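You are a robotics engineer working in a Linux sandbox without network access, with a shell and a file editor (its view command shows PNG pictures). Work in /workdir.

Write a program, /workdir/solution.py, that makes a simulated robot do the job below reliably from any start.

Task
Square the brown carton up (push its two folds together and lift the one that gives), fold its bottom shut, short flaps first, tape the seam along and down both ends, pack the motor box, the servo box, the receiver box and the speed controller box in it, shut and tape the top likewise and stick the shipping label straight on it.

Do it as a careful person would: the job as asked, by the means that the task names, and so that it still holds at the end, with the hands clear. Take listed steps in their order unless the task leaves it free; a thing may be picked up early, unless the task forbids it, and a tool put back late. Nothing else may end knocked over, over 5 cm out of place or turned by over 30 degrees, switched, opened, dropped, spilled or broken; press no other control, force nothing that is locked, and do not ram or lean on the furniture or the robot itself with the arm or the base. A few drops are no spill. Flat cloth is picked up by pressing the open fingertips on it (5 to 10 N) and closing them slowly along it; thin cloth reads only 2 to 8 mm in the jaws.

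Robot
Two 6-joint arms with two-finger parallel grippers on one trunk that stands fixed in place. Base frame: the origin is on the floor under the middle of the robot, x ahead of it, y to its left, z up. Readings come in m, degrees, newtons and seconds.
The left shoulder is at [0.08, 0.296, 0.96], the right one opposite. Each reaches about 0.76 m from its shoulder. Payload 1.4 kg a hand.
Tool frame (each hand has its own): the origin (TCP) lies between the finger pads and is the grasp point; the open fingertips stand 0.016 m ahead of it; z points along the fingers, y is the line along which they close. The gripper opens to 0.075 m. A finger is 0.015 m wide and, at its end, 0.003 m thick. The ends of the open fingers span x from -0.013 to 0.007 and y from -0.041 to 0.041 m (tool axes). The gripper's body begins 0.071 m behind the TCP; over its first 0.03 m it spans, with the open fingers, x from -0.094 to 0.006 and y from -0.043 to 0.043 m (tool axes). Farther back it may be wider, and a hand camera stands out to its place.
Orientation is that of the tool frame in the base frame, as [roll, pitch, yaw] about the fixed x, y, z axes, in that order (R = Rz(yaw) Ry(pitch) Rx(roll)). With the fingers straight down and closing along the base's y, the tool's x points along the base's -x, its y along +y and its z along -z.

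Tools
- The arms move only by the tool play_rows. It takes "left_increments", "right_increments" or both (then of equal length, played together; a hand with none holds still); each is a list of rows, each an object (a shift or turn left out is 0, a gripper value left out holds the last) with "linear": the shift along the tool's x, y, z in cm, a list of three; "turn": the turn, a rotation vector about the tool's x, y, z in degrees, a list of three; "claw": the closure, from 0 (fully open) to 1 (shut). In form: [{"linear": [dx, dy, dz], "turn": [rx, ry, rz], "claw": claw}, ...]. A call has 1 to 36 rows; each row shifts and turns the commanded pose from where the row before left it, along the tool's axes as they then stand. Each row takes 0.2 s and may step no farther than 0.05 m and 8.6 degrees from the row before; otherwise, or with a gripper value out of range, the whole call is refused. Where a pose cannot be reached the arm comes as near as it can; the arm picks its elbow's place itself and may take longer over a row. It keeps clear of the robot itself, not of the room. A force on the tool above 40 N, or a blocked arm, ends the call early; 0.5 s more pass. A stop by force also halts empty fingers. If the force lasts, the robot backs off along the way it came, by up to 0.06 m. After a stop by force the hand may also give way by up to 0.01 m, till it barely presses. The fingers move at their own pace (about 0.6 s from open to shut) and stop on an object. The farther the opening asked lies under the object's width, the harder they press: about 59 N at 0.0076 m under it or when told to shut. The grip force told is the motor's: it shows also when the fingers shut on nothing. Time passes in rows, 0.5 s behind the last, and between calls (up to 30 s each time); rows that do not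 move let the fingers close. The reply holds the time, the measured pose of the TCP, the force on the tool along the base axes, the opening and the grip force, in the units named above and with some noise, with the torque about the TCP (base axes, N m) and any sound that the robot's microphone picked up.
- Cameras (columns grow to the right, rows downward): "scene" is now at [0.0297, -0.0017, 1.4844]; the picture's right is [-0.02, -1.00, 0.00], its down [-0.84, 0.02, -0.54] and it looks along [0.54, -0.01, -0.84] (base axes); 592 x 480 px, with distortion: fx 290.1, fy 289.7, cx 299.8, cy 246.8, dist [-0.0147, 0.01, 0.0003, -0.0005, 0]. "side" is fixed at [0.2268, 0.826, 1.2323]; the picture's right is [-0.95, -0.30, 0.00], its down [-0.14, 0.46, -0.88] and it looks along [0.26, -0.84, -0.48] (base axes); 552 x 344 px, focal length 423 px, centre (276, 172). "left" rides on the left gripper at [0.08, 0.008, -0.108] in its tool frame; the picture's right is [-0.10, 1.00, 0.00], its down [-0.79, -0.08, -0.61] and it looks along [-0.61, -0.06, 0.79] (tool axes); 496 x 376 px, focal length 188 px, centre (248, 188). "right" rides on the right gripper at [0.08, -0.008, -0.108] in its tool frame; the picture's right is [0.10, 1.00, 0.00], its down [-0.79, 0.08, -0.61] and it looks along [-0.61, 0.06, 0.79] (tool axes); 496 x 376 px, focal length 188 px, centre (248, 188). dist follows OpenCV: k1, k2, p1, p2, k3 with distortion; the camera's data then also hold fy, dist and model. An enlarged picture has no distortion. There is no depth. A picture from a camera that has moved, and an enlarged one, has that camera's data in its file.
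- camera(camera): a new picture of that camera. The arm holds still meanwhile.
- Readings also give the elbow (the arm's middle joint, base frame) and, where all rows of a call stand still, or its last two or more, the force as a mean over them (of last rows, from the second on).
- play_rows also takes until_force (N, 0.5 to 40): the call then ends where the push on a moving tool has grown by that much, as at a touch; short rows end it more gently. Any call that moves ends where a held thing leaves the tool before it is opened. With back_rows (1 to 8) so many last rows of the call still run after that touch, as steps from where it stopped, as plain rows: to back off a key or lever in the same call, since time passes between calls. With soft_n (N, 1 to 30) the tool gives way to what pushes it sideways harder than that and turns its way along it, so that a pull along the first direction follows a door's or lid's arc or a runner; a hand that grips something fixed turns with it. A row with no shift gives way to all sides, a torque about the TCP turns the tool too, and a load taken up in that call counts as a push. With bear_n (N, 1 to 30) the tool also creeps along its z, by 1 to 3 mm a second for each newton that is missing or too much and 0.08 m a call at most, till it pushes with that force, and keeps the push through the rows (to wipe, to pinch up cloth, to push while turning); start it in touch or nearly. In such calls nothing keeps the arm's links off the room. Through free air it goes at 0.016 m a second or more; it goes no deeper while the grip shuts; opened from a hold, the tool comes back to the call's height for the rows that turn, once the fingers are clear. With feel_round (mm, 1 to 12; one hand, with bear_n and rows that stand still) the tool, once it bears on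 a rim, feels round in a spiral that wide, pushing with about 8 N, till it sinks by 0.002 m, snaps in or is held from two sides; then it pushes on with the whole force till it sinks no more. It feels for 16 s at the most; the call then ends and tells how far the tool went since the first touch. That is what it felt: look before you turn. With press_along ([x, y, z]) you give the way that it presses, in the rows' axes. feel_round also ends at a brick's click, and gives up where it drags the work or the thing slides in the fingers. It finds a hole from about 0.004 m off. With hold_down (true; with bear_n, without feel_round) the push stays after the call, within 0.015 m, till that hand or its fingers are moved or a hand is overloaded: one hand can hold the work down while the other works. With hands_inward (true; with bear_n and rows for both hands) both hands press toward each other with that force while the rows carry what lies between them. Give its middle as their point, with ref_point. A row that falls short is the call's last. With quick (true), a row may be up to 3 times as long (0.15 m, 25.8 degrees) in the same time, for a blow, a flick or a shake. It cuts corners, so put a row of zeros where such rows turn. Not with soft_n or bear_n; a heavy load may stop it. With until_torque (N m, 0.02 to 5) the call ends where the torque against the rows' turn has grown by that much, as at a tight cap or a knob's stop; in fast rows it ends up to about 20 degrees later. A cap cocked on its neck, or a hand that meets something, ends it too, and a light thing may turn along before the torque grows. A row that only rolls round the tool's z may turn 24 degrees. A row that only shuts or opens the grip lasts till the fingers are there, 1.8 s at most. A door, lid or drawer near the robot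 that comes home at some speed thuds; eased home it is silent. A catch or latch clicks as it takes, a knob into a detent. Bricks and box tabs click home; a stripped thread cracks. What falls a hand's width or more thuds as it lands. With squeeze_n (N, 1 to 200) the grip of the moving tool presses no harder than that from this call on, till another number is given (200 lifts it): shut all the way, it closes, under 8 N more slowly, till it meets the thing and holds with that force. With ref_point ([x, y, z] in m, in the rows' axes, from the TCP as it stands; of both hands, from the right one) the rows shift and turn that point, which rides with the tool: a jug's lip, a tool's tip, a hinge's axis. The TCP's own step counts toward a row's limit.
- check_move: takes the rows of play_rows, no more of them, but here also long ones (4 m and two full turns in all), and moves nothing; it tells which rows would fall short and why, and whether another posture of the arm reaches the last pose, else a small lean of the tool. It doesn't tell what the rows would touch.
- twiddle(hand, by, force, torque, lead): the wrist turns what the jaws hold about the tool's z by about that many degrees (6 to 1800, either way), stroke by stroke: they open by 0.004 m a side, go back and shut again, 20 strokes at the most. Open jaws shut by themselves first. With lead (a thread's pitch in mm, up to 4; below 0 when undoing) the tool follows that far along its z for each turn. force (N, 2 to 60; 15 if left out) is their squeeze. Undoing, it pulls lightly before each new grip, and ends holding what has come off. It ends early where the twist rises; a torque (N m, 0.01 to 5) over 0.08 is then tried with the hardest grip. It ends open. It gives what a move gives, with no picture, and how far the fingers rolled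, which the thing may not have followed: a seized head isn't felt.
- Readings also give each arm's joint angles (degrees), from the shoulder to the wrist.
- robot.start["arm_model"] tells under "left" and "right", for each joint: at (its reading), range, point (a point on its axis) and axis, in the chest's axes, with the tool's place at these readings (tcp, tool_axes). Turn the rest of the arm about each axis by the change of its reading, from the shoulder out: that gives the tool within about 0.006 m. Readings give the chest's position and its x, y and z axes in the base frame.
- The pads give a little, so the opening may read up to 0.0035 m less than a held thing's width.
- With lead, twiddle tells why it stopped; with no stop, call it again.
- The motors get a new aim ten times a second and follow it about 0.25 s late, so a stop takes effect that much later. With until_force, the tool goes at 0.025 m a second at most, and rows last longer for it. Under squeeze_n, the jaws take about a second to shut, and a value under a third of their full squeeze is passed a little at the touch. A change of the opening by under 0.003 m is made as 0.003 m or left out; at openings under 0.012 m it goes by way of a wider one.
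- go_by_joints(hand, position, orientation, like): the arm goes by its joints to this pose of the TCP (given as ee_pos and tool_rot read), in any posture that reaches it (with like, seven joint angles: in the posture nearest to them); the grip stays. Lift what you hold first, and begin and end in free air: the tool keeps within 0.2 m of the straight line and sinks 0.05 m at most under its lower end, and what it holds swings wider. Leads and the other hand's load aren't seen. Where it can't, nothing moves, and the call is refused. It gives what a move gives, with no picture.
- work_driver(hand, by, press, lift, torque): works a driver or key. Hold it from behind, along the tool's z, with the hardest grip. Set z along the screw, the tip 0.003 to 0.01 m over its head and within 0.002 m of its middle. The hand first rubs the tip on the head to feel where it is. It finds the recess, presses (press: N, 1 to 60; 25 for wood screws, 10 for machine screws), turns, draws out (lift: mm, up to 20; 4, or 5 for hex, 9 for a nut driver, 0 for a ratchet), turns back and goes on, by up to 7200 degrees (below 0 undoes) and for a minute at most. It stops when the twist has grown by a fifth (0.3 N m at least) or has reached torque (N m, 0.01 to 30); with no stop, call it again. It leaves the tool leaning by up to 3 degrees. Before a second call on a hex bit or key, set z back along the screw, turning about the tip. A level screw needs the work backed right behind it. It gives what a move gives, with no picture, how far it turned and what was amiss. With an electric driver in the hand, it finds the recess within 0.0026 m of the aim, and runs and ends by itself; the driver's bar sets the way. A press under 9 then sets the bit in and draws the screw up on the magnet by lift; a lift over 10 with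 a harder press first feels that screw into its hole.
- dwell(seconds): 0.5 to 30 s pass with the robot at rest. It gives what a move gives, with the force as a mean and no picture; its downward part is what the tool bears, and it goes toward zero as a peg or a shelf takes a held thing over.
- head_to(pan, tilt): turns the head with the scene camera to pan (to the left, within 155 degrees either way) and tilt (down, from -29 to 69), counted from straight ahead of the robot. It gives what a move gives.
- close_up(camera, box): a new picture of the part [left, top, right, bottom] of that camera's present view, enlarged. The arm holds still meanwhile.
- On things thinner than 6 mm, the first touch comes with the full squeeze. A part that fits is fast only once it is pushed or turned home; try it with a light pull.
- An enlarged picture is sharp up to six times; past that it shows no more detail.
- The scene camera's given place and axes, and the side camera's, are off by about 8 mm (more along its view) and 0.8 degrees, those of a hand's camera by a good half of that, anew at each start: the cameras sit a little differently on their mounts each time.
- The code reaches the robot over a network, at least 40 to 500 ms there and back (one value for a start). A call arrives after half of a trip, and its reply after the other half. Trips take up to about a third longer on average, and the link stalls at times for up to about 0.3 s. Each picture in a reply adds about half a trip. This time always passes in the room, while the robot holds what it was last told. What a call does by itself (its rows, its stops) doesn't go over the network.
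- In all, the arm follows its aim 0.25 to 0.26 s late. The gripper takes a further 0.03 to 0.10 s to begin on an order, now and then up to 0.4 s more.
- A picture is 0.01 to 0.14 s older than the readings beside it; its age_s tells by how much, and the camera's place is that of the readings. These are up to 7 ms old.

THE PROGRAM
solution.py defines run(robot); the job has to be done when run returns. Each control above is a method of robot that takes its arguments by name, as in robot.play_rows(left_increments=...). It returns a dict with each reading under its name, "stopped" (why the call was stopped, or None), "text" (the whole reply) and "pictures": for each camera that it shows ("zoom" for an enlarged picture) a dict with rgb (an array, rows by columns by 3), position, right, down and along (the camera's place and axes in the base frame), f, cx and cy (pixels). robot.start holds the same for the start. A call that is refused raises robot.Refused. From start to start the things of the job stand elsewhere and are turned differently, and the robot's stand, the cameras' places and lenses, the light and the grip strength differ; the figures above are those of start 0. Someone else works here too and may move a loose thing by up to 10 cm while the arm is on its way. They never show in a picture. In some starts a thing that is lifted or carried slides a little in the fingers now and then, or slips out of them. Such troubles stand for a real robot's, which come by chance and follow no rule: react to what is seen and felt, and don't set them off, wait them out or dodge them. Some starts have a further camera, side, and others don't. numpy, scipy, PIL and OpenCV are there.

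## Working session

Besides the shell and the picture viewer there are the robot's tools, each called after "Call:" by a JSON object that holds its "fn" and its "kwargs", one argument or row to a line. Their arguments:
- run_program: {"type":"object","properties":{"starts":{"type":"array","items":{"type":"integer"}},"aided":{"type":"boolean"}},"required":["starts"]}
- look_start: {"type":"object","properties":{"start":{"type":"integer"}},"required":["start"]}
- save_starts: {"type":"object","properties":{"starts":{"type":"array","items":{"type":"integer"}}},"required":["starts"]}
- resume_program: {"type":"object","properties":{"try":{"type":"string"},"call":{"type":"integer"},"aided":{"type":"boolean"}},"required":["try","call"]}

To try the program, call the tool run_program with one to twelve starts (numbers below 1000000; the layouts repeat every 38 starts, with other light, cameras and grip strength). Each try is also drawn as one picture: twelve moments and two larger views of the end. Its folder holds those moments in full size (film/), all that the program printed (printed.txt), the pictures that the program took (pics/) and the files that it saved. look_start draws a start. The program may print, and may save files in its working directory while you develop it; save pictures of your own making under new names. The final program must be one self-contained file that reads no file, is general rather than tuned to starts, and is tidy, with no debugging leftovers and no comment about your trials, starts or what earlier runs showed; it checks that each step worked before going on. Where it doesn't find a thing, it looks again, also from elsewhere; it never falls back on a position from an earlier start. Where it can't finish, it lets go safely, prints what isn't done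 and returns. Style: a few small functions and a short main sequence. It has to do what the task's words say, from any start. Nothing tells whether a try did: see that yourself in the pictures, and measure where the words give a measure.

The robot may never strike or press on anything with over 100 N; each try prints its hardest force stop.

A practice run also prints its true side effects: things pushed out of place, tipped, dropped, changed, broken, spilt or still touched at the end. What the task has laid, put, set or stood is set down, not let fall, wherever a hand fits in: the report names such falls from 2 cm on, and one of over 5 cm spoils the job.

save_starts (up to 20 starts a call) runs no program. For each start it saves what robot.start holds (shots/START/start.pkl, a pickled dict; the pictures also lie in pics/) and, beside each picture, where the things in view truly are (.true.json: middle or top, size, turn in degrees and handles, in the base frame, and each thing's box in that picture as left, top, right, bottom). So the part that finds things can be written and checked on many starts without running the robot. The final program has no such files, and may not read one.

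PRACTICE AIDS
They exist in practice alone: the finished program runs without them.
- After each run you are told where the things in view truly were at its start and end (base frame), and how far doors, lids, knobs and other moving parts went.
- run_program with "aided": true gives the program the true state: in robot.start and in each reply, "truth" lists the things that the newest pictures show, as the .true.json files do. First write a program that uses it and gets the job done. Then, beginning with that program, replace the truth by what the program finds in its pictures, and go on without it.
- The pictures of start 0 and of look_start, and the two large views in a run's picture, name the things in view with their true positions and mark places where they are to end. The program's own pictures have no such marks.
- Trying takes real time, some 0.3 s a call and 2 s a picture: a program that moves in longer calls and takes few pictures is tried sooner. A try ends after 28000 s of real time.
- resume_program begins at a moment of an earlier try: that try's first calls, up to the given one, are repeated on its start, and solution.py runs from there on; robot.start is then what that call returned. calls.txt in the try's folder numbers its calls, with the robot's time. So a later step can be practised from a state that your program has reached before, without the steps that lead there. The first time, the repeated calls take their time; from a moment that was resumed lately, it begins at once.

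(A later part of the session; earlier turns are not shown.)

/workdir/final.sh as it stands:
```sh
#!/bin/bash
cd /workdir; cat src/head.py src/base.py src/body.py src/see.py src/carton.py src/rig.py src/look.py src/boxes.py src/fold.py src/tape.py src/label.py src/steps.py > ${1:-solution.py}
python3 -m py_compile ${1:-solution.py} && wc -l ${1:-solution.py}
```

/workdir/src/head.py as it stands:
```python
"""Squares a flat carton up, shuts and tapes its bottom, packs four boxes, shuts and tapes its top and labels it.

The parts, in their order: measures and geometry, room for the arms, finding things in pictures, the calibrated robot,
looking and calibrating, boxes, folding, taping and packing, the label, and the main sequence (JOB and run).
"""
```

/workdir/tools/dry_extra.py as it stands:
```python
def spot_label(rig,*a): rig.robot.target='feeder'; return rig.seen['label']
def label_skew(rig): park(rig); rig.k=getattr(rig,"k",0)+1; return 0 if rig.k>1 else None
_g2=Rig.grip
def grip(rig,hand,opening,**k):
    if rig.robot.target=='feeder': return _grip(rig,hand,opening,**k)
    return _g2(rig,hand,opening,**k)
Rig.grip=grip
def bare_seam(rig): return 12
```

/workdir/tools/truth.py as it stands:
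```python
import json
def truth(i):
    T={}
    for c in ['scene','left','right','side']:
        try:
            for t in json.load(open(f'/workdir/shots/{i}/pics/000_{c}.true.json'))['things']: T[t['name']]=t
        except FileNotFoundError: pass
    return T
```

```bash
cd /workdir; for i in $(seq 1 56); do if pgrep -f dry.py >/dev/null; then sleep 5; else break; fi; done; cat /tmp/dry.out | cut -c1-220 | tail -n +10
```

```text
9 calls 355 cpu 10 3 tape_seam:arms -5(start_strip/roll_tape) tape_seam:arms -7(start_strip/roll_tape)
10 calls 355 cpu 9 3 tape_seam:arms -5(start_strip/roll_tape) tape_seam:arms -7(start_strip/roll_tape)
11 calls 357 cpu 10 3 tape_seam:arms -5(start_strip/roll_tape) pack:motor  0(take_box/pick_up) tape_seam:arms -7(start_strip/roll_tape)
12 calls 383 cpu 16 5 tape_seam:arms -5(start_strip/roll_tape) tape_seam:arms -7(start_strip/roll_tape)
13 calls 343 cpu 9 2 tape_seam:arms -5(start_strip/roll_tape) tape_seam:arms -7(start_strip/roll_tape)
15 calls 349 cpu 8 3 tape_seam:arms -5(start_strip/roll_tape) tape_seam:arms -7(start_strip/roll_tape)
14 calls 401 cpu 18 7 tape_seam:arms -5(start_strip/roll_tape) tape_seam:arms -7(start_strip/roll_tape)
17 calls 355 cpu 9 3 tape_seam:arms -4(start_strip/roll_tape) tape_seam:arms -6(start_strip/roll_tape)
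16 calls 367 cpu 18 4 tape_seam:arms -5(start_strip/roll_tape) tape_seam:arms -7(start_strip/roll_tape)
19 calls 342 cpu 9 2 tape_seam:arms -5(start_strip/roll_tape) tape_seam:arms -7(start_strip/roll_tape)
20 calls 366 cpu 9 4 tape_seam:arms -5(start_strip/roll_tape) tape_seam:arms -7(start_strip/roll_tape)
18 calls 392 cpu 21 6 tape_seam:arms -5(start_strip/roll_tape) tape_seam:arms -7(start_strip/roll_tape)
22 calls 342 cpu 9 2 tape_seam:arms -5(start_strip/roll_tape) pack:motor  0(take_box/pick_up) tape_seam:arms -7(start_strip/roll_tape)
21 calls 403 cpu 12 7 tape_seam:arms -5(start_strip/roll_tape) tape_seam:arms -7(start_strip/roll_tape)
24 calls 383 cpu 14 5 tape_seam:arms -5(start_strip/roll_tape) tape_seam:arms -7(start_strip/roll_tape)
23 calls 408 cpu 21 7 tape_seam:arms -5(start_strip/roll_tape) tape_seam:arms -7(start_strip/roll_tape)
25 calls 390 cpu 11 6 tape_seam:arms -5(start_strip/roll_tape) tape_seam:arms -7(start_strip/roll_tape)
26 calls 342 cpu 9 2 tape_seam:arms -5(start_strip/roll_tape) pack:servo  0(take_box/pick_up) tape_seam:arms -7(start_strip/roll_tape)
27 calls 354 cpu 9 3 tape_seam:arms -5(start_strip/roll_tape) tape_seam:arms -7(start_strip/roll_tape)
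28 calls 355 cpu 9 3 tape_seam:arms -5(start_strip/roll_tape) tape_seam:arms -7(start_strip/roll_tape)
29 calls 404 cpu 11 7 tape_seam:arms -5(start_strip/roll_tape) tape_seam:arms -7(start_strip/roll_tape)
30 calls 366 cpu 12 4 tape_seam:arms -5(start_strip/roll_tape) tape_seam:arms -7(start_strip/roll_tape)
31 calls 354 cpu 9 3 lay_strai:fixed -8(lay_straight/drag_flat) tape_seam:arms -5(start_strip/roll_tape) tape_seam:arms -7(start_strip/roll_tape)
32 calls 369 cpu 9 4 tape_seam:arms -5(start_strip/roll_tape) tape_seam:arms -7(start_strip/roll_tape)
33 calls 369 cpu 9 4 tape_seam:arms -5(start_strip/roll_tape) tape_seam:arms -7(start_strip/roll_tape)
34 calls 356 cpu 12 3 tape_seam:arms -5(start_strip/roll_tape) tape_seam:arms -7(start_strip/roll_tape)
35 calls 366 cpu 10 4 tape_seam:arms -5(start_strip/roll_tape) tape_seam:arms -7(start_strip/roll_tape)
36 calls 343 cpu 9 2 tape_seam:arms -5(start_strip/roll_tape) tape_seam:arms -7(start_strip/roll_tape)
37 calls 355 cpu 8 3 tape_seam:arms -5(start_strip/roll_tape) tape_seam:arms -7(start_strip/roll_tape)
```

```bash
cd /workdir; ./final.sh; cp solution.py /tmp/solution_B.py; python3 -c "import solution"
```

```text
2043 solution.py
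```

Call:
{"fn": "run_program", "kwargs": {
  "starts": [115,109,107,108,118,120,123,127,135,137,139,143]
}}

```text
start 115: the program ran to its end; ended at 1846 s after 709 calls; force stops 0; side effects: none; picture: runs/135_start115/film.png
truly, at the start (base frame, m): brown carton middle [0.482, 0.095, 0.722], turned -60.0 degrees; motor box middle [0.394, -0.186, 0.739], turned 21.0 degrees; brown carton inside top [0.443, 0.072, 0.798], turned -60.0 degrees; servo box middle [0.595, -0.183, 0.735], turned 65.0 degrees; receiver box middle [0.707, -0.149, 0.732], turned 125.0 degrees; speed controller box middle [0.504, -0.313, 0.734], turned 29.0 degrees; shipping label middle [0.672, 0.355, 0.795], turned -110.0 degrees; brown carton left bottom flap middle [0.393, 0.078, 0.728], turned to 0.0 degrees (shut 90.0, open 0.0); brown carton left wall middle [0.467, 0.121, 0.728], turned to 2.0 degrees (shut 90.0, open 0.0); brown carton front bottom flap middle [0.405, 0.05, 0.722], turned to 0.0 degrees (shut 90.0, open 0.0); brown carton left top flap middle [0.54, 0.163, 0.728], turned to 0.0 degrees (shut 90.0, open 0.0); brown carton front top flap middle [0.558, 0.139, 0.722], turned to 0.0 degrees (shut 90.0, open 0.0); brown carton back bottom flap middle [0.48, -0.08, 0.731], turned to 0.0 degrees (shut 90.0, open 0.0); brown carton back wall middle [0.557, -0.035, 0.731], turned to 178.0 degrees (shut 90.0, open 0.0); brown carton right bottom flap middle [0.499, -0.104, 0.724], turned to -0.0 degrees (shut 90.0, open 0.0); brown carton back top flap middle [0.634, 0.01, 0.731], turned to 0.0 degrees (shut 90.0, open 0.0)
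truly, at the end (base frame, m): brown carton middle [0.472, 0.015, 0.772], turned -151.0 degrees; motor box middle [0.433, 0.047, 0.745], turned 29.0 degrees; brown carton inside top [0.434, 0.082, 0.728], turned -151.0 degrees; servo box middle [0.501, 0.081, 0.742], turned 31.0 degrees; receiver box middle [0.374, 0.086, 0.739], turned -149.0 degrees; speed controller box middle [0.463, 0.129, 0.741], turned 31.0 degrees; shipping label middle [0.42, 0.098, 0.825], turned -62.0 degrees
truly, parts that move: brown carton left bottom flap turns from 90 (shut) to 0 (open) degrees: 0 at the start, -0.8 to 145.2 on the way, 89.7 at the end; brown carton left wall turns from 90 (shut) to 0 (open) degrees: 2 at the start, 2 to 135 on the way, 89.7 at the end; brown carton front bottom flap turns from 90 (shut) to 0 (open) degrees: 0 at the start, 0 to 90.3 on the way, 90 at the end; brown carton left top flap turns from 90 (shut) to 0 (open) degrees: 0 at the start, -102.4 to 135.8 on the way, 90 at the end; brown carton front top flap turns from 90 (shut) to 0 (open) degrees: 0 at the start, -18.3 to 90.3 on the way, 90.2 at the end; brown carton back bottom flap turns from 90 (shut) to 0 (open) degrees: 0 at the start, -0.2 to 90.3 on the way, 90 at the end; brown carton back wall turns from 90 (shut) to 0 (open) degrees: 178 at the start, 45 to 178 on the way, 90.3 at the end; brown carton right bottom flap turns from 90 (shut) to 0 (open) degrees: -0 at the start, -0.4 to 143.3 on the way, 89.7 at the end
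The carton is packed, taped and labelled.

start 109: the program ran to its end; ended at 325 s after 232 calls; force stops 0; side effects: none; picture: runs/135_start109/film.png
truly, at the start (base frame, m): brown carton middle [0.525, 0.235, 0.722], turned -90.0 degrees; motor box middle [0.389, -0.21, 0.739], turned -178.0 degrees; brown carton inside top [0.48, 0.235, 0.798], turned -90.0 degrees; servo box middle [0.558, -0.118, 0.735], turned -70.0 degrees; receiver box middle [0.409, -0.285, 0.732], turned 15.0 degrees; speed controller box middle [0.642, -0.234, 0.734], turned -103.0 degrees; shipping label middle [0.66, 0.43, 0.795], turned -90.0 degrees; brown carton left bottom flap middle [0.44, 0.265, 0.728], turned to 0.0 degrees (shut 90.0, open 0.0); brown carton front bottom flap middle [0.436, 0.235, 0.722], turned to 0.0 degrees (shut 90.0, open 0.0); brown carton left wall middle [0.525, 0.265, 0.728], turned to 2.0 degrees (shut 90.0, open 0.0); brown carton back bottom flap middle [0.436, 0.085, 0.731], turned to 0.0 degrees (shut 90.0, open 0.0); brown carton right bottom flap middle [0.44, 0.055, 0.724], turned to -0.0 degrees (shut 90.0, open 0.0); brown carton left top flap middle [0.61, 0.265, 0.728], turned to 0.0 degrees (shut 90.0, open 0.0); brown carton back wall middle [0.525, 0.085, 0.731], turned to 178.0 degrees (shut 90.0, open 0.0); brown carton front top flap middle [0.614, 0.235, 0.722], turned to 0.0 degrees (shut 90.0, open 0.0); brown carton right wall middle [0.525, 0.055, 0.724], turned to 2.0 degrees (shut 90.0, open 0.0)
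truly, at the end (base frame, m): brown carton middle [0.525, 0.235, 0.722], turned -90.0 degrees; motor box middle [0.399, -0.364, 0.739], turned -161.0 degrees; brown carton inside top [0.48, 0.235, 0.798], turned -90.0 degrees; servo box middle [0.488, -0.347, 0.735], turned 143.0 degrees; receiver box middle [0.409, -0.285, 0.732], turned 15.0 degrees; speed controller box middle [0.642, -0.234, 0.734], turned -103.0 degrees; shipping label middle [0.66, 0.43, 0.795], turned -90.0 degrees
truly, parts that move: brown carton left bottom flap turns from 90 (shut) to 0 (open) degrees: 0 at the start, 0 to 0 on the way, 0 at the end; brown carton front bottom flap turns from 90 (shut) to 0 (open) degrees: 0 at the start, 0 to 0 on the way, 0 at the end; brown carton left wall turns from 90 (shut) to 0 (open) degrees: 2 at the start, 2 to 2 on the way, 2 at the end; brown carton back bottom flap turns from 90 (shut) to 0 (open) degrees: 0 at the start, 0 to 0 on the way, 0 at the end; brown carton right bottom flap turns from 90 (shut) to 0 (open) degrees: -0 at the start, -0 to -0 on the way, -0 at the end; brown carton left top flap turns from 90 (shut) to 0 (open) degrees: 0 at the start, 0 to 0 on the way, 0 at the end; brown carton back wall turns from 90 (shut) to 0 (open) degrees: 178 at the start, 178 to 178 on the way, 178 at the end; brown carton front top flap turns from 90 (shut) to 0 (open) degrees: 0 at the start, 0 to 0 on the way, 0 at the end
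Stopped, since there is no room for the carton. Not done: find the things and make room; square the carton up; shut and tape the bottom; pack the four boxes; shut and tape the top; stick the label on.

start 107: the program ran to its end; ended at 1939 s after 698 calls; force stops 0; side effects: none; picture: runs/135_start107/film.png
truly, at the start (base frame, m): brown carton middle [0.537, 0.28, 0.722], turned -72.0 degrees; motor box middle [0.629, 0.001, 0.739], turned -36.0 degrees; brown carton inside top [0.495, 0.266, 0.798], turned -72.0 degrees; servo box middle [0.46, -0.043, 0.735], turned -88.0 degrees; receiver box middle [0.577, -0.343, 0.732], turned 99.0 degrees; speed controller box middle [0.527, -0.149, 0.734], turned 148.0 degrees; shipping label middle [0.683, 0.368, 0.795], turned -84.0 degrees; hexacopter third motor middle [0.562, -0.719, 1.048], turned to -0.0 degrees (shut 0.0, open 360.0); brown carton left bottom flap middle [0.447, 0.283, 0.728], turned to 0.0 degrees (shut 90.0, open 0.0); red tape gun middle [0.548, 0.518, 0.749], turned 1.0 degrees; brown carton front bottom flap middle [0.453, 0.253, 0.722], turned to 0.0 degrees (shut 90.0, open 0.0)
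truly, at the end (base frame, m): brown carton middle [0.476, 0.023, 0.772], turned -141.0 degrees; motor box middle [0.433, 0.045, 0.745], turned -142.0 degrees; brown carton inside top [0.428, 0.083, 0.728], turned -141.0 degrees; servo box middle [0.495, 0.095, 0.742], turned 38.0 degrees; receiver box middle [0.372, 0.076, 0.739], turned 39.0 degrees; speed controller box middle [0.45, 0.138, 0.741], turned -141.0 degrees; shipping label middle [0.417, 0.101, 0.826], turned -52.0 degrees
truly, parts that move: hexacopter third motor turns from 0 (shut) to 360 (open) degrees: -0 at the start, -0 to -0 on the way, -0 at the end; brown carton left bottom flap turns from 90 (shut) to 0 (open) degrees: 0 at the start, -0.5 to 142.7 on the way, 89.7 at the end; brown carton front bottom flap turns from 90 (shut) to 0 (open) degrees: 0 at the start, 0 to 90.3 on the way, 90 at the end; brown carton back bottom flap turns from 90 (shut) to 0 (open) degrees: 0 at the start, -0.6 to 90.3 on the way, 90 at the end; brown carton right bottom flap turns from 90 (shut) to 0 (open) degrees: -0 at the start, -0.4 to 140.7 on the way, 89.7 at the end; brown carton back wall turns from 90 (shut) to 0 (open) degrees: 178 at the start, 45 to 178 on the way, 89.8 at the end; brown carton left wall turns from 90 (shut) to 0 (open) degrees: 2 at the start, 2 to 135 on the way, 90.2 at the end; brown carton back top flap turns from 90 (shut) to 0 (open) degrees: 0 at the start, -32 to 90.3 on the way, 90.3 at the end
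The carton is packed, taped and labelled.

start 108: the program ran to its end; ended at 1835 s after 664 calls; force stops 0; side effects: none; picture: runs/135_start108/film.png
truly, at the start (base frame, m): brown carton middle [0.525, 0.135, 0.722], turned -90.0 degrees; motor box middle [0.408, -0.312, 0.739], turned 15.0 degrees; brown carton inside top [0.48, 0.135, 0.798], turned -90.0 degrees; servo box middle [0.665, -0.29, 0.735], turned -96.0 degrees; receiver box middle [0.534, -0.333, 0.732], turned -133.0 degrees; speed controller box middle [0.722, 0.002, 0.734], turned 6.0 degrees; shipping label middle [0.66, 0.33, 0.795], turned -90.0 degrees; red tape gun middle [0.559, 0.484, 0.749], turned 10.0 degrees; hexacopter third motor middle [0.562, -0.769, 1.048], turned to -0.0 degrees (shut 0.0, open 360.0)
truly, at the end (base frame, m): brown carton middle [0.502, 0.021, 0.772], turned -138.0 degrees; motor box middle [0.456, 0.041, 0.745], turned 41.0 degrees; brown carton inside top [0.451, 0.078, 0.728], turned -138.0 degrees; servo box middle [0.514, 0.09, 0.742], turned -139.0 degrees; receiver box middle [0.39, 0.068, 0.739], turned -139.0 degrees; speed controller box middle [0.464, 0.129, 0.741], turned 40.0 degrees; shipping label middle [0.434, 0.09, 0.825], turned -48.0 degrees
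truly, parts that move: hexacopter third motor turns from 0 (shut) to 360 (open) degrees: -0 at the start, -0 to -0 on the way, -0 at the end; brown carton left bottom flap turns from 90 (shut) to 0 (open) degrees: 0 at the start, 0 to 145.3 on the way, 89.7 at the end; brown carton front bottom flap turns from 90 (shut) to 0 (open) degrees: 0 at the start, 0 to 90.3 on the way, 90 at the end; brown carton left wall turns from 90 (shut) to 0 (open) degrees: 2 at the start, 2 to 135 on the way, 89.7 at the end; brown carton back bottom flap turns from 90 (shut) to 0 (open) degrees: 0 at the start, -0.2 to 90.3 on the way, 90 at the end; brown carton back wall turns from 90 (shut) to 0 (open) degrees: 178 at the start, 45 to 178 on the way, 90.3 at the end; brown carton left top flap turns from 90 (shut) to 0 (open) degrees: 0 at the start, -108.8 to 137.3 on the way, 90 at the end; brown carton front top flap turns from 90 (shut) to 0 (open) degrees: 0 at the start, -20.6 to 90.3 on the way, 90.2 at the end
The carton is packed, taped and labelled.

start 118: the program ran to its end; ended at 1706 s after 690 calls; force stops 0; side effects: none; picture: runs/135_start118/film.png
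truly, at the start (base frame, m): brown carton middle [0.496, 0.144, 0.722], turned -124.0 degrees; motor box middle [0.397, -0.259, 0.739], turned 49.0 degrees; brown carton inside top [0.459, 0.169, 0.798], turned -124.0 degrees; servo box middle [0.309, -0.24, 0.735], turned -89.0 degrees; receiver box middle [0.536, -0.251, 0.732], turned 135.0 degrees; speed controller box middle [0.35, -0.136, 0.734], turned -28.0 degrees; shipping label middle [0.58, 0.413, 0.795], turned -105.0 degrees; brown carton left bottom flap middle [0.442, 0.217, 0.728], turned to 0.0 degrees (shut 90.0, open 0.0); brown carton front bottom flap middle [0.422, 0.194, 0.722], turned to 0.0 degrees (shut 90.0, open 0.0); brown carton back bottom flap middle [0.338, 0.07, 0.731], turned to 0.0 degrees (shut 90.0, open 0.0); brown carton left wall middle [0.513, 0.169, 0.728], turned to 2.0 degrees (shut 90.0, open 0.0); brown carton right bottom flap middle [0.324, 0.043, 0.724], turned to -0.0 degrees (shut 90.0, open 0.0); brown carton right wall middle [0.395, -0.005, 0.724], turned to 2.0 degrees (shut 90.0, open 0.0); brown carton back wall middle [0.412, 0.02, 0.731], turned to 178.0 degrees (shut 90.0, open 0.0); brown carton back top flap middle [0.485, -0.029, 0.731], turned to 0.0 degrees (shut 90.0, open 0.0); brown carton left top flap middle [0.583, 0.122, 0.728], turned to 0.0 degrees (shut 90.0, open 0.0)
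truly, at the end (base frame, m): brown carton middle [0.487, 0.011, 0.772], turned -146.0 degrees; motor box middle [0.449, 0.043, 0.745], turned 33.0 degrees; brown carton inside top [0.445, 0.074, 0.728], turned -146.0 degrees; servo box middle [0.509, 0.079, 0.742], turned -149.0 degrees; receiver box middle [0.385, 0.074, 0.739], turned -146.0 degrees; speed controller box middle [0.469, 0.125, 0.741], turned 32.0 degrees; shipping label middle [0.417, 0.084, 0.825], turned -56.0 degrees; hexacopter third motor middle [0.462, -0.669, 1.048], turned to -0.0 degrees (shut 0.0, open 360.0)
truly, parts that move: brown carton left bottom flap turns from 90 (shut) to 0 (open) degrees: 0 at the start, 0 to 145 on the way, 89.7 at the end; brown carton front bottom flap turns from 90 (shut) to 0 (open) degrees: 0 at the start, 0 to 90.3 on the way, 90 at the end; brown carton back bottom flap turns from 90 (shut) to 0 (open) degrees: 0 at the start, -0.9 to 90.3 on the way, 90 at the end; brown carton left wall turns from 90 (shut) to 0 (open) degrees: 2 at the start, 2 to 135 on the way, 90.2 at the end; brown carton right bottom flap turns from 90 (shut) to 0 (open) degrees: -0 at the start, -0 to 144.1 on the way, 89.7 at the end; brown carton right wall turns from 90 (shut) to 0 (open) degrees: 2 at the start, 2 to 135 on the way, 90.2 at the end; brown carton back wall turns from 90 (shut) to 0 (open) degrees: 178 at the start, 45 to 178 on the way, 89.8 at the end; brown carton back top flap turns from 90 (shut) to 0 (open) degrees: 0 at the start, -30.5 to 90.3 on the way, 90.3 at the end
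Once more, since the receiver box is not in the fingers.
The carton is packed, taped and labelled.

start 120: the program ran to its end; ended at 1724 s after 640 calls; force stops 1, the hardest at 48 N; side effects: none; picture: runs/135_start120/film.png
truly, at the start (base frame, m): motor box middle [0.357, -0.333, 0.739], turned 47.0 degrees; brown carton inside top [0.32, 0.143, 0.798], turned -93.0 degrees; servo box middle [0.362, -0.428, 0.735], turned 142.0 degrees; receiver box middle [0.492, -0.326, 0.732], turned -115.0 degrees; speed controller box middle [0.286, -0.18, 0.734], turned 27.0 degrees; shipping label middle [0.519, 0.319, 0.795], turned -106.0 degrees; brown carton left wall middle [0.366, 0.171, 0.728], turned to 2.0 degrees (shut 90.0, open 0.0); brown carton left bottom flap middle [0.281, 0.175, 0.728], turned to 0.0 degrees (shut 90.0, open 0.0); brown carton left top flap middle [0.45, 0.167, 0.728], turned to 0.0 degrees (shut 90.0, open 0.0); brown carton front bottom flap middle [0.275, 0.145, 0.722], turned to 0.0 degrees (shut 90.0, open 0.0); brown carton front top flap middle [0.453, 0.137, 0.722], turned to 0.0 degrees (shut 90.0, open 0.0); brown carton back wall middle [0.358, -0.009, 0.731], turned to 178.0 degrees (shut 90.0, open 0.0); brown carton back bottom flap middle [0.269, -0.005, 0.731], turned to 0.0 degrees (shut 90.0, open 0.0); brown carton back top flap middle [0.446, -0.013, 0.731], turned to 0.0 degrees (shut 90.0, open 0.0); brown carton right bottom flap middle [0.272, -0.035, 0.724], turned to -0.0 degrees (shut 90.0, open 0.0); brown carton right wall middle [0.356, -0.039, 0.724], turned to 2.0 degrees (shut 90.0, open 0.0)
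truly, at the end (base frame, m): brown carton middle [0.496, 0.017, 0.772], turned -140.0 degrees; motor box middle [0.452, 0.043, 0.745], turned 39.0 degrees; brown carton inside top [0.447, 0.076, 0.728], turned -140.0 degrees; servo box middle [0.512, 0.091, 0.742], turned -139.0 degrees; receiver box middle [0.386, 0.071, 0.739], turned -142.0 degrees; speed controller box middle [0.468, 0.133, 0.741], turned 39.0 degrees; shipping label middle [0.423, 0.09, 0.825], turned -51.0 degrees; hexacopter third motor middle [0.412, -0.769, 1.048], turned to -0.0 degrees (shut 0.0, open 360.0)
truly, parts that move: brown carton left wall turns from 90 (shut) to 0 (open) degrees: 2 at the start, 2 to 135 on the way, 90.4 at the end; brown carton left bottom flap turns from 90 (shut) to 0 (open) degrees: 0 at the start, 0 to 146 on the way, 89.7 at the end; brown carton left top flap turns from 90 (shut) to 0 (open) degrees: 0 at the start, -106.8 to 138.9 on the way, 90 at the end; brown carton front bottom flap turns from 90 (shut) to 0 (open) degrees: 0 at the start, 0 to 90.4 on the way, 90 at the end; brown carton front top flap turns from 90 (shut) to 0 (open) degrees: 0 at the start, -22.4 to 90.3 on the way, 90.2 at the end; brown carton back wall turns from 90 (shut) to 0 (open) degrees: 178 at the start, 45 to 178 on the way, 89.6 at the end; brown carton back bottom flap turns from 90 (shut) to 0 (open) degrees: 0 at the start, -0.8 to 90.3 on the way, 90 at the end; brown carton back top flap turns from 90 (shut) to 0 (open) degrees: 0 at the start, -29.9 to 90.3 on the way, 90.3 at the end
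Once more, since a hand was stopped.
The carton is packed, taped and labelled.

start 123: the program ran to its end; ended at 1906 s after 721 calls; force stops 0; side effects: none; picture: runs/135_start123/film.png
truly, at the start (base frame, m): brown carton middle [0.4, 0.12, 0.722], turned -69.0 degrees; motor box middle [0.361, -0.326, 0.739], turned -53.0 degrees; brown carton inside top [0.358, 0.104, 0.798], turned -69.0 degrees; servo box middle [0.357, -0.216, 0.735], turned 59.0 degrees; receiver box middle [0.514, -0.197, 0.732], turned 80.0 degrees; speed controller box middle [0.62, 0.133, 0.734], turned -2.0 degrees; shipping label middle [0.581, 0.342, 0.795], turned -70.0 degrees; brown carton left wall middle [0.389, 0.148, 0.728], turned to 2.0 degrees (shut 90.0, open 0.0); brown carton left top flap middle [0.469, 0.178, 0.728], turned to 0.0 degrees (shut 90.0, open 0.0); brown carton left bottom flap middle [0.31, 0.118, 0.728], turned to 0.0 degrees (shut 90.0, open 0.0); brown carton front top flap middle [0.483, 0.151, 0.722], turned to 0.0 degrees (shut 90.0, open 0.0); brown carton front bottom flap middle [0.317, 0.088, 0.722], turned to 0.0 degrees (shut 90.0, open 0.0); brown carton back wall middle [0.453, -0.02, 0.731], turned to 178.0 degrees (shut 90.0, open 0.0); label feeder middle [0.605, 0.351, 0.757], turned -70.0 degrees; brown carton back top flap middle [0.536, 0.011, 0.731], turned to 0.0 degrees (shut 90.0, open 0.0); brown carton back bottom flap middle [0.37, -0.052, 0.731], turned to 0.0 degrees (shut 90.0, open 0.0)
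truly, at the end (base frame, m): brown carton middle [0.489, 0.02, 0.772], turned -140.0 degrees; motor box middle [0.445, 0.038, 0.745], turned 40.0 degrees; brown carton inside top [0.44, 0.079, 0.728], turned -140.0 degrees; servo box middle [0.505, 0.088, 0.742], turned 39.0 degrees; receiver box middle [0.381, 0.068, 0.739], turned 41.0 degrees; speed controller box middle [0.461, 0.132, 0.741], turned 40.0 degrees; shipping label middle [0.416, 0.089, 0.826], turned -51.0 degrees; hexacopter third motor middle [0.462, -0.719, 1.048], turned to -0.0 degrees (shut 0.0, open 360.0)
truly, parts that move: brown carton left wall turns from 90 (shut) to 0 (open) degrees: 2 at the start, 2 to 135 on the way, 89.6 at the end; brown carton left top flap turns from 90 (shut) to 0 (open) degrees: 0 at the start, -107.8 to 137 on the way, 90 at the end; brown carton left bottom flap turns from 90 (shut) to 0 (open) degrees: 0 at the start, 0 to 146.7 on the way, 89.7 at the end; brown carton front top flap turns from 90 (shut) to 0 (open) degrees: 0 at the start, -19.6 to 90.3 on the way, 90.2 at the end; brown carton front bottom flap turns from 90 (shut) to 0 (open) degrees: 0 at the start, -1.5 to 90.3 on the way, 90 at the end; brown carton back wall turns from 90 (shut) to 0 (open) degrees: 178 at the start, 45 to 178 on the way, 90.4 at the end; brown carton back top flap turns from 90 (shut) to 0 (open) degrees: 0 at the start, -33.5 to 90.3 on the way, 90.3 at the end; brown carton back bottom flap turns from 90 (shut) to 0 (open) degrees: 0 at the start, -1.2 to 90.3 on the way, 90 at the end
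Once more, since the fold has not given.
Once more, since the fold has not given.
Once more, since the speed controller box is not in the fingers.
The carton is packed, taped and labelled.

start 127: the program ran to its end; ended at 1717 s after 638 calls; force stops 0; side effects: none; picture: runs/135_start127/film.png
truly, at the start (base frame, m): motor box middle [0.613, -0.344, 0.739], turned 100.0 degrees; brown carton inside top [0.398, 0.132, 0.798], turned -88.0 degrees; servo box middle [0.315, -0.319, 0.735], turned -142.0 degrees; receiver box middle [0.466, -0.326, 0.732], turned -60.0 degrees; speed controller box middle [0.459, -0.215, 0.734], turned 32.0 degrees; shipping label middle [0.563, 0.313, 0.795], turned -94.0 degrees; brown carton left bottom flap middle [0.357, 0.161, 0.728], turned to 0.0 degrees (shut 90.0, open 0.0); brown carton front bottom flap middle [0.354, 0.131, 0.722], turned to 0.0 degrees (shut 90.0, open 0.0); brown carton left wall middle [0.442, 0.164, 0.728], turned to 2.0 degrees (shut 90.0, open 0.0); brown carton left top flap middle [0.527, 0.167, 0.728], turned to 0.0 degrees (shut 90.0, open 0.0); brown carton front top flap middle [0.532, 0.138, 0.722], turned to 0.0 degrees (shut 90.0, open 0.0); brown carton back bottom flap middle [0.36, -0.019, 0.731], turned to 0.0 degrees (shut 90.0, open 0.0); brown carton back wall middle [0.449, -0.016, 0.731], turned to 178.0 degrees (shut 90.0, open 0.0); brown carton right bottom flap middle [0.365, -0.049, 0.724], turned to -0.0 degrees (shut 90.0, open 0.0); brown carton right wall middle [0.45, -0.046, 0.724], turned to 2.0 degrees (shut 90.0, open 0.0); label feeder middle [0.589, 0.312, 0.757], turned -94.0 degrees
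truly, at the end (base frame, m): brown carton middle [0.478, 0.016, 0.772], turned -147.0 degrees; motor box middle [0.441, 0.045, 0.745], turned 34.0 degrees; brown carton inside top [0.437, 0.08, 0.728], turned -147.0 degrees; servo box middle [0.506, 0.084, 0.742], turned -148.0 degrees; receiver box middle [0.382, 0.082, 0.739], turned 35.0 degrees; speed controller box middle [0.464, 0.13, 0.741], turned 35.0 degrees; shipping label middle [0.415, 0.096, 0.825], turned -59.0 degrees; hexacopter third motor middle [0.462, -0.769, 1.048], turned to -0.0 degrees (shut 0.0, open 360.0)
truly, parts that move: brown carton left bottom flap turns from 90 (shut) to 0 (open) degrees: 0 at the start, 0 to 145.6 on the way, 89.7 at the end; brown carton front bottom flap turns from 90 (shut) to 0 (open) degrees: 0 at the start, 0 to 90.3 on the way, 90 at the end; brown carton left wall turns from 90 (shut) to 0 (open) degrees: 2 at the start, 2 to 135 on the way, 90.3 at the end; brown carton left top flap turns from 90 (shut) to 0 (open) degrees: 0 at the start, -106.4 to 138 on the way, 90 at the end; brown carton front top flap turns from 90 (shut) to 0 (open) degrees: 0 at the start, -20.8 to 90.3 on the way, 90.2 at the end; brown carton back bottom flap turns from 90 (shut) to 0 (open) degrees: 0 at the start, -1.8 to 90.3 on the way, 90 at the end; brown carton back wall turns from 90 (shut) to 0 (open) degrees: 178 at the start, 45 to 178 on the way, 89.7 at the end; brown carton right bottom flap turns from 90 (shut) to 0 (open) degrees: -0 at the start, -0 to 145 on the way, 89.7 at the end
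The carton is packed, taped and labelled.

start 135: the program ran to its end; ended at 1792 s after 707 calls; force stops 1, the hardest at 40 N; side effects: none; picture: runs/135_start135/film.png
truly, at the start (base frame, m): brown carton middle [0.424, 0.228, 0.722], turned -75.0 degrees; motor box middle [0.452, -0.158, 0.739], turned -4.0 degrees; brown carton inside top [0.381, 0.217, 0.798], turned -75.0 degrees; servo box middle [0.336, -0.069, 0.735], turned -68.0 degrees; receiver box middle [0.492, -0.29, 0.732], turned -90.0 degrees; speed controller box middle [0.561, -0.075, 0.734], turned 139.0 degrees; shipping label middle [0.453, 0.422, 0.795], turned -86.0 degrees; brown carton left bottom flap middle [0.334, 0.236, 0.728], turned to 0.0 degrees (shut 90.0, open 0.0); brown carton front bottom flap middle [0.338, 0.206, 0.722], turned to 0.0 degrees (shut 90.0, open 0.0); brown carton left wall middle [0.416, 0.257, 0.728], turned to 2.0 degrees (shut 90.0, open 0.0); brown carton back bottom flap middle [0.376, 0.061, 0.731], turned to 0.0 degrees (shut 90.0, open 0.0); brown carton left top flap middle [0.498, 0.279, 0.728], turned to 0.0 degrees (shut 90.0, open 0.0); hexacopter third motor middle [0.462, -0.669, 1.048], turned to -0.0 degrees (shut 0.0, open 360.0); brown carton front top flap middle [0.51, 0.251, 0.722], turned to 0.0 degrees (shut 90.0, open 0.0); brown carton back wall middle [0.462, 0.083, 0.731], turned to 178.0 degrees (shut 90.0, open 0.0); brown carton right bottom flap middle [0.387, 0.033, 0.724], turned to -0.0 degrees (shut 90.0, open 0.0)
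truly, at the end (base frame, m): brown carton middle [0.486, 0.012, 0.772], turned -147.0 degrees; motor box middle [0.446, 0.034, 0.745], turned 33.0 degrees; brown carton inside top [0.444, 0.076, 0.728], turned -147.0 degrees; servo box middle [0.512, 0.078, 0.742], turned 32.0 degrees; receiver box middle [0.386, 0.072, 0.739], turned 33.0 degrees; speed controller box middle [0.469, 0.125, 0.741], turned -147.0 degrees; shipping label middle [0.418, 0.096, 0.826], turned -59.0 degrees; hexacopter third motor middle [0.462, -0.669, 1.048], turned to -0.0 degrees (shut 0.0, open 360.0)
truly, parts that move: brown carton left bottom flap turns from 90 (shut) to 0 (open) degrees: 0 at the start, 0 to 145.7 on the way, 89.7 at the end; brown carton front bottom flap turns from 90 (shut) to 0 (open) degrees: 0 at the start, -1.5 to 90.4 on the way, 90 at the end; brown carton left wall turns from 90 (shut) to 0 (open) degrees: 2 at the start, 2 to 135 on the way, 90.1 at the end; brown carton back bottom flap turns from 90 (shut) to 0 (open) degrees: 0 at the start, -1.5 to 90.3 on the way, 90 at the end; brown carton left top flap turns from 90 (shut) to 0 (open) degrees: 0 at the start, -111.8 to 142.8 on the way, 90 at the end; hexacopter third motor turns from 0 (shut) to 360 (open) degrees: -0 at the start, -0 to -0 on the way, -0 at the end; brown carton front top flap turns from 90 (shut) to 0 (open) degrees: 0 at the start, -21.2 to 90.3 on the way, 90.2 at the end; brown carton back wall turns from 90 (shut) to 0 (open) degrees: 178 at the start, 45 to 178 on the way, 89.9 at the end
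Once more, since the fold has not given.
Once more, since a hand was stopped.
The carton is packed, taped and labelled.

start 137: the program ran to its end; ended at 1810 s after 752 calls; force stops 0; side effects: none; picture: runs/135_start137/film.png
truly, at the start (base frame, m): brown carton middle [0.438, 0.256, 0.722], turned -95.0 degrees; motor box middle [0.305, -0.146, 0.739], turned -174.0 degrees; brown carton inside top [0.393, 0.26, 0.798], turned -95.0 degrees; servo box middle [0.39, -0.107, 0.735], turned 114.0 degrees; receiver box middle [0.547, -0.119, 0.732], turned 129.0 degrees; speed controller box middle [0.344, -0.25, 0.734], turned -7.0 degrees; shipping label middle [0.581, 0.42, 0.795], turned -99.0 degrees; brown carton left bottom flap middle [0.356, 0.293, 0.728], turned to 0.0 degrees (shut 90.0, open 0.0); brown carton front bottom flap middle [0.349, 0.264, 0.722], turned to 0.0 degrees (shut 90.0, open 0.0); brown carton left wall middle [0.44, 0.286, 0.728], turned to 2.0 degrees (shut 90.0, open 0.0); brown carton left top flap middle [0.525, 0.279, 0.728], turned to 0.0 degrees (shut 90.0, open 0.0); brown carton front top flap middle [0.526, 0.249, 0.722], turned to 0.0 degrees (shut 90.0, open 0.0); brown carton back bottom flap middle [0.337, 0.114, 0.731], turned to 0.0 degrees (shut 90.0, open 0.0); brown carton back wall middle [0.425, 0.107, 0.731], turned to 178.0 degrees (shut 90.0, open 0.0); label feeder middle [0.607, 0.416, 0.757], turned -99.0 degrees; brown carton right wall middle [0.423, 0.077, 0.724], turned to 2.0 degrees (shut 90.0, open 0.0)
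truly, at the end (base frame, m): brown carton middle [0.484, 0.025, 0.772], turned -140.0 degrees; motor box middle [0.444, 0.045, 0.745], turned -141.0 degrees; brown carton inside top [0.436, 0.084, 0.728], turned -140.0 degrees; servo box middle [0.503, 0.094, 0.742], turned -139.0 degrees; receiver box middle [0.379, 0.073, 0.739], turned -139.0 degrees; speed controller box middle [0.453, 0.133, 0.741], turned 42.0 degrees; shipping label middle [0.414, 0.093, 0.825], turned -51.0 degrees; hexacopter third motor middle [0.462, -0.669, 1.048], turned to -0.0 degrees (shut 0.0, open 360.0)
truly, parts that move: brown carton left bottom flap turns from 90 (shut) to 0 (open) degrees: 0 at the start, -0.1 to 144.3 on the way, 89.7 at the end; brown carton front bottom flap turns from 90 (shut) to 0 (open) degrees: 0 at the start, 0 to 90.3 on the way, 90 at the end; brown carton left wall turns from 90 (shut) to 0 (open) degrees: 2 at the start, 2 to 135 on the way, 90.7 at the end; brown carton left top flap turns from 90 (shut) to 0 (open) degrees: 0 at the start, -108.5 to 139.8 on the way, 90 at the end; brown carton front top flap turns from 90 (shut) to 0 (open) degrees: 0 at the start, -21.1 to 90.4 on the way, 90.2 at the end; brown carton back bottom flap turns from 90 (shut) to 0 (open) degrees: 0 at the start, -1.1 to 90.3 on the way, 90 at the end; brown carton back wall turns from 90 (shut) to 0 (open) degrees: 178 at the start, 45 to 178 on the way, 89.3 at the end; brown carton right wall turns from 90 (shut) to 0 (open) degrees: 2 at the start, 2 to 135 on the way, 90.7 at the end
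The carton is packed, taped and labelled.

start 139: the program ran to its end; ended at 2035 s after 731 calls; force stops 0; side effects: none; picture: runs/135_start139/film.png
truly, at the start (base frame, m): brown carton middle [0.408, 0.253, 0.722], turned -91.0 degrees; motor box middle [0.312, -0.2, 0.739], turned -13.0 degrees; brown carton inside top [0.364, 0.254, 0.798], turned -91.0 degrees; servo box middle [0.392, -0.1, 0.735], turned 4.0 degrees; receiver box middle [0.471, -0.192, 0.732], turned -53.0 degrees; speed controller box middle [0.618, 0.024, 0.734], turned 23.0 degrees; shipping label middle [0.526, 0.414, 0.795], turned -89.0 degrees; brown carton left bottom flap middle [0.324, 0.285, 0.728], turned to 0.0 degrees (shut 90.0, open 0.0); brown carton front bottom flap middle [0.32, 0.255, 0.722], turned to 0.0 degrees (shut 90.0, open 0.0); brown carton left wall middle [0.409, 0.283, 0.728], turned to 2.0 degrees (shut 90.0, open 0.0); hexacopter third motor middle [0.462, -0.669, 1.048], turned to -0.0 degrees (shut 0.0, open 360.0); brown carton back bottom flap middle [0.316, 0.105, 0.731], turned to 0.0 degrees (shut 90.0, open 0.0); brown carton back wall middle [0.405, 0.103, 0.731], turned to 178.0 degrees (shut 90.0, open 0.0); brown carton left top flap middle [0.494, 0.281, 0.728], turned to 0.0 degrees (shut 90.0, open 0.0); brown carton front top flap middle [0.497, 0.251, 0.722], turned to 0.0 degrees (shut 90.0, open 0.0); brown carton back top flap middle [0.494, 0.101, 0.731], turned to 0.0 degrees (shut 90.0, open 0.0)
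truly, at the end (base frame, m): brown carton middle [0.483, 0.018, 0.772], turned -144.0 degrees; motor box middle [0.441, 0.044, 0.745], turned 36.0 degrees; brown carton inside top [0.438, 0.08, 0.728], turned -144.0 degrees; servo box middle [0.505, 0.088, 0.742], turned 35.0 degrees; receiver box middle [0.38, 0.077, 0.739], turned 37.0 degrees; speed controller box middle [0.459, 0.131, 0.741], turned 35.0 degrees; shipping label middle [0.422, 0.093, 0.825], turned -52.0 degrees; hexacopter third motor middle [0.462, -0.669, 1.048], turned to -0.0 degrees (shut 0.0, open 360.0)
truly, parts that move: brown carton left bottom flap turns from 90 (shut) to 0 (open) degrees: 0 at the start, 0 to 146.2 on the way, 89.7 at the end; brown carton front bottom flap turns from 90 (shut) to 0 (open) degrees: 0 at the start, 0 to 90.3 on the way, 90 at the end; brown carton left wall turns from 90 (shut) to 0 (open) degrees: 2 at the start, 2 to 135 on the way, 90.9 at the end; hexacopter third motor turns from 0 (shut) to 360 (open) degrees: -0 at the start, -0 to -0 on the way, -0 at the end; brown carton back bottom flap turns from 90 (shut) to 0 (open) degrees: 0 at the start, -2 to 90.3 on the way, 90 at the end; brown carton back wall turns from 90 (shut) to 0 (open) degrees: 178 at the start, 45 to 178 on the way, 89.1 at the end; brown carton left top flap turns from 90 (shut) to 0 (open) degrees: 0 at the start, -110.9 to 143.4 on the way, 90 at the end; brown carton front top flap turns from 90 (shut) to 0 (open) degrees: 0 at the start, -20 to 90.3 on the way, 90.2 at the end
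Once more, since the speed controller box has been moved.
The carton is packed, taped and labelled.

start 143: the program ran to its end; ended at 1684 s after 717 calls; force stops 0; side effects: none; picture: runs/135_start143/film.png
truly, at the start (base frame, m): brown carton middle [0.475, 0.235, 0.722], turned -90.0 degrees; motor box middle [0.482, -0.206, 0.739], turned -13.0 degrees; brown carton inside top [0.43, 0.235, 0.798], turned -90.0 degrees; servo box middle [0.423, -0.097, 0.735], turned -47.0 degrees; receiver box middle [0.584, -0.14, 0.732], turned -150.0 degrees; speed controller box middle [0.658, 0.162, 0.734], turned -105.0 degrees; shipping label middle [0.61, 0.43, 0.795], turned -90.0 degrees; brown carton left bottom flap middle [0.39, 0.265, 0.728], turned to 0.0 degrees (shut 90.0, open 0.0); brown carton front bottom flap middle [0.386, 0.235, 0.722], turned to 0.0 degrees (shut 90.0, open 0.0); brown carton left wall middle [0.475, 0.265, 0.728], turned to 2.0 degrees (shut 90.0, open 0.0); brown carton back bottom flap middle [0.386, 0.085, 0.731], turned to 0.0 degrees (shut 90.0, open 0.0); brown carton left top flap middle [0.56, 0.265, 0.728], turned to 0.0 degrees (shut 90.0, open 0.0); brown carton back wall middle [0.475, 0.085, 0.731], turned to 178.0 degrees (shut 90.0, open 0.0); brown carton front top flap middle [0.564, 0.235, 0.722], turned to 0.0 degrees (shut 90.0, open 0.0); brown carton right wall middle [0.475, 0.055, 0.724], turned to 2.0 degrees (shut 90.0, open 0.0); brown carton back top flap middle [0.564, 0.085, 0.731], turned to 0.0 degrees (shut 90.0, open 0.0)
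truly, at the end (base frame, m): brown carton middle [0.488, 0.029, 0.772], turned -147.0 degrees; motor box middle [0.449, 0.059, 0.745], turned 32.0 degrees; brown carton inside top [0.446, 0.093, 0.728], turned -147.0 degrees; servo box middle [0.51, 0.097, 0.742], turned 32.0 degrees; receiver box middle [0.387, 0.093, 0.739], turned -148.0 degrees; speed controller box middle [0.471, 0.145, 0.741], turned -147.0 degrees; shipping label middle [0.424, 0.109, 0.825], turned -56.0 degrees
truly, parts that move: brown carton left bottom flap turns from 90 (shut) to 0 (open) degrees: 0 at the start, 0 to 143.2 on the way, 89.7 at the end; brown carton front bottom flap turns from 90 (shut) to 0 (open) degrees: 0 at the start, -1.5 to 90.3 on the way, 90 at the end; brown carton left wall turns from 90 (shut) to 0 (open) degrees: 2 at the start, 2 to 135 on the way, 90.3 at the end; brown carton back bottom flap turns from 90 (shut) to 0 (open) degrees: 0 at the start, -1.5 to 90.3 on the way, 90 at the end; brown carton left top flap turns from 90 (shut) to 0 (open) degrees: 0 at the start, -113.1 to 137.7 on the way, 90 at the end; brown carton back wall turns from 90 (shut) to 0 (open) degrees: 178 at the start, 45 to 178 on the way, 89.7 at the end; brown carton front top flap turns from 90 (shut) to 0 (open) degrees: 0 at the start, -22.6 to 90.3 on the way, 90.2 at the end; brown carton right wall turns from 90 (shut) to 0 (open) degrees: 2 at the start, 2 to 92.3 on the way, 90.3 at the end
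Once more, since the left arm was stopped on its way.
The carton is packed, taped and labelled.
```

```bash
cd /workdir; ls runs/135_start109 runs/135_start109/film; ls runs/135_start109/pics | wc -l; ls runs/135_start115/film; cat /tmp/lib.py; tail -n 120 runs/135_start109/calls.txt | cut -c1-170
```

```text
runs/135_start109:
calls.txt
film
film.png
pics
printed.txt
solution.py

runs/135_start109/film:
00_0s.png
01_15s.png
02_33s.png
03_61s.png
04_84s.png
05_109s.png
06_145s.png
07_170s.png
08_201s.png
09_246s.png
10_288s.png
11_325s.png
246
00_0s.png
01_33s.png
02_103s.png
03_180s.png
04_265s.png
05_422s.png
06_612s.png
07_934s.png
08_1102s.png
09_1292s.png
10_1598s.png
11_1846s.png
exec(open('/workdir/tools/common.py').read())
def get(run,s):
    A,L=pickle.load(open('/workdir/runs/%03d_start%d/album.pkl'%(run,s),'rb'))
    for a in A: a['pic']['rgb']=cv2.imdecode(a['pic']['rgb'],1)[...,::-1].copy(); a['pic']['shown']=cv2.imdecode(a['pic']['shown'],0)
    return A,L
def sheet(ims,cols=4,w=400):
    ims=[Image.fromarray(i) if isinstance(i,np.ndarray) else i for i in ims]
    montage([i.resize((w,int(w*i.size[1]/i.size[0]))) for i in ims],'/workdir/v/b.png',cols,1)
import types
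def rig_of(run,s,k):
    snap=pickle.load(open('/workdir/runs/%03d_start%d/snap%02d.pkl'%(run,s,k),'rb'))
    rig=Rig.__new__(Rig); rig.__dict__.update(snap['rig'])
    rep={}
    for h in HANDS:
        p,R=pose_at(h,AWAY); rep[h+'_ee_pos']=p; rep[h+'_tool_rot']=Rotation.from_matrix(R).as_euler('xyz',degrees=True); rep[h+'_finger_gap']=0
    rig.reply=rep; return rig
for f in ('boxes','fold','tape','label'): exec(open('/workdir/src/%s.py'%f).read())
113 189.4 s play_rows
114 190.2 s play_rows
115 190.9 s play_rows
116 191.6 s play_rows
117 192.4 s play_rows
118 193.2 s play_rows
119 193.9 s play_rows
120 194.8 s play_rows
121 201.3 s play_rows
122 202.4 s close_up
123 202.5 s close_up
124 202.6 s close_up
125 202.7 s close_up
126 219.4 s close_up
127 219.8 s close_up
128 220.3 s close_up
129 220.7 s close_up
130 221.3 s close_up
131 221.7 s close_up
132 222.1 s close_up
133 222.6 s close_up
134 227.1 s play_rows
135 227.1 s camera
136 227.2 s close_up
137 228.2 s play_rows
138 228.9 s play_rows
139 231.1 s play_rows
140 233.4 s play_rows
141 234.8 s play_rows
142 234.8 s camera
143 237.1 s play_rows
144 237.8 s play_rows
145 239.0 s play_rows
146 239.9 s play_rows
147 241.1 s play_rows
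148 246.1 s play_rows
149 246.1 s close_up
150 246.5 s close_up
151 246.9 s close_up
152 247.4 s close_up
153 247.9 s close_up
154 248.3 s close_up
155 248.8 s close_up
156 249.2 s close_up
157 257.5 s play_rows
158 258.5 s play_rows
159 258.6 s camera
160 258.6 s close_up
161 259.6 s play_rows
162 260.3 s play_rows
163 262.5 s play_rows
164 264.9 s play_rows
165 266.2 s play_rows
166 266.3 s camera
167 270.9 s play_rows
168 271.7 s play_rows
169 272.9 s play_rows
170 273.6 s play_rows
171 274.8 s play_rows
172 280.4 s play_rows
173 280.5 s close_up
174 280.9 s close_up
175 281.2 s close_up
176 281.6 s close_up
177 282.1 s close_up
178 282.4 s close_up
179 282.8 s close_up
180 283.2 s close_up
181 286.6 s close_up
182 287.0 s close_up
183 287.4 s close_up
184 287.8 s close_up
185 288.2 s close_up
186 288.6 s close_up
187 289.0 s close_up
188 289.4 s close_up
189 292.8 s close_up
190 293.2 s close_up
191 293.6 s close_up
192 294.0 s close_up
193 294.5 s close_up
194 294.9 s close_up
195 295.4 s close_up
196 295.8 s close_up
197 299.4 s close_up
198 299.9 s close_up
199 300.4 s close_up
200 300.7 s close_up
201 301.2 s close_up
202 301.6 s close_up
203 302.0 s close_up
204 302.3 s close_up
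205 305.7 s close_up
206 306.1 s close_up
207 306.4 s close_up
208 306.8 s close_up
209 307.4 s close_up
210 307.7 s close_up
211 308.1 s close_up
212 308.5 s close_up
213 311.9 s close_up
214 312.3 s close_up
215 312.7 s close_up
216 313.1 s close_up
217 313.5 s close_up
218 313.9 s close_up
219 314.3 s close_up
220 314.6 s close_up
221 318.0 s close_up
222 318.4 s close_up
223 318.8 s close_up
224 319.2 s close_up
225 319.6 s close_up
226 320.0 s close_up
227 320.4 s close_up
228 320.8 s close_up
229 324.1 s close_up
230 324.5 s close_up
231 324.8 s close_up
232 325.2 s close_up
```

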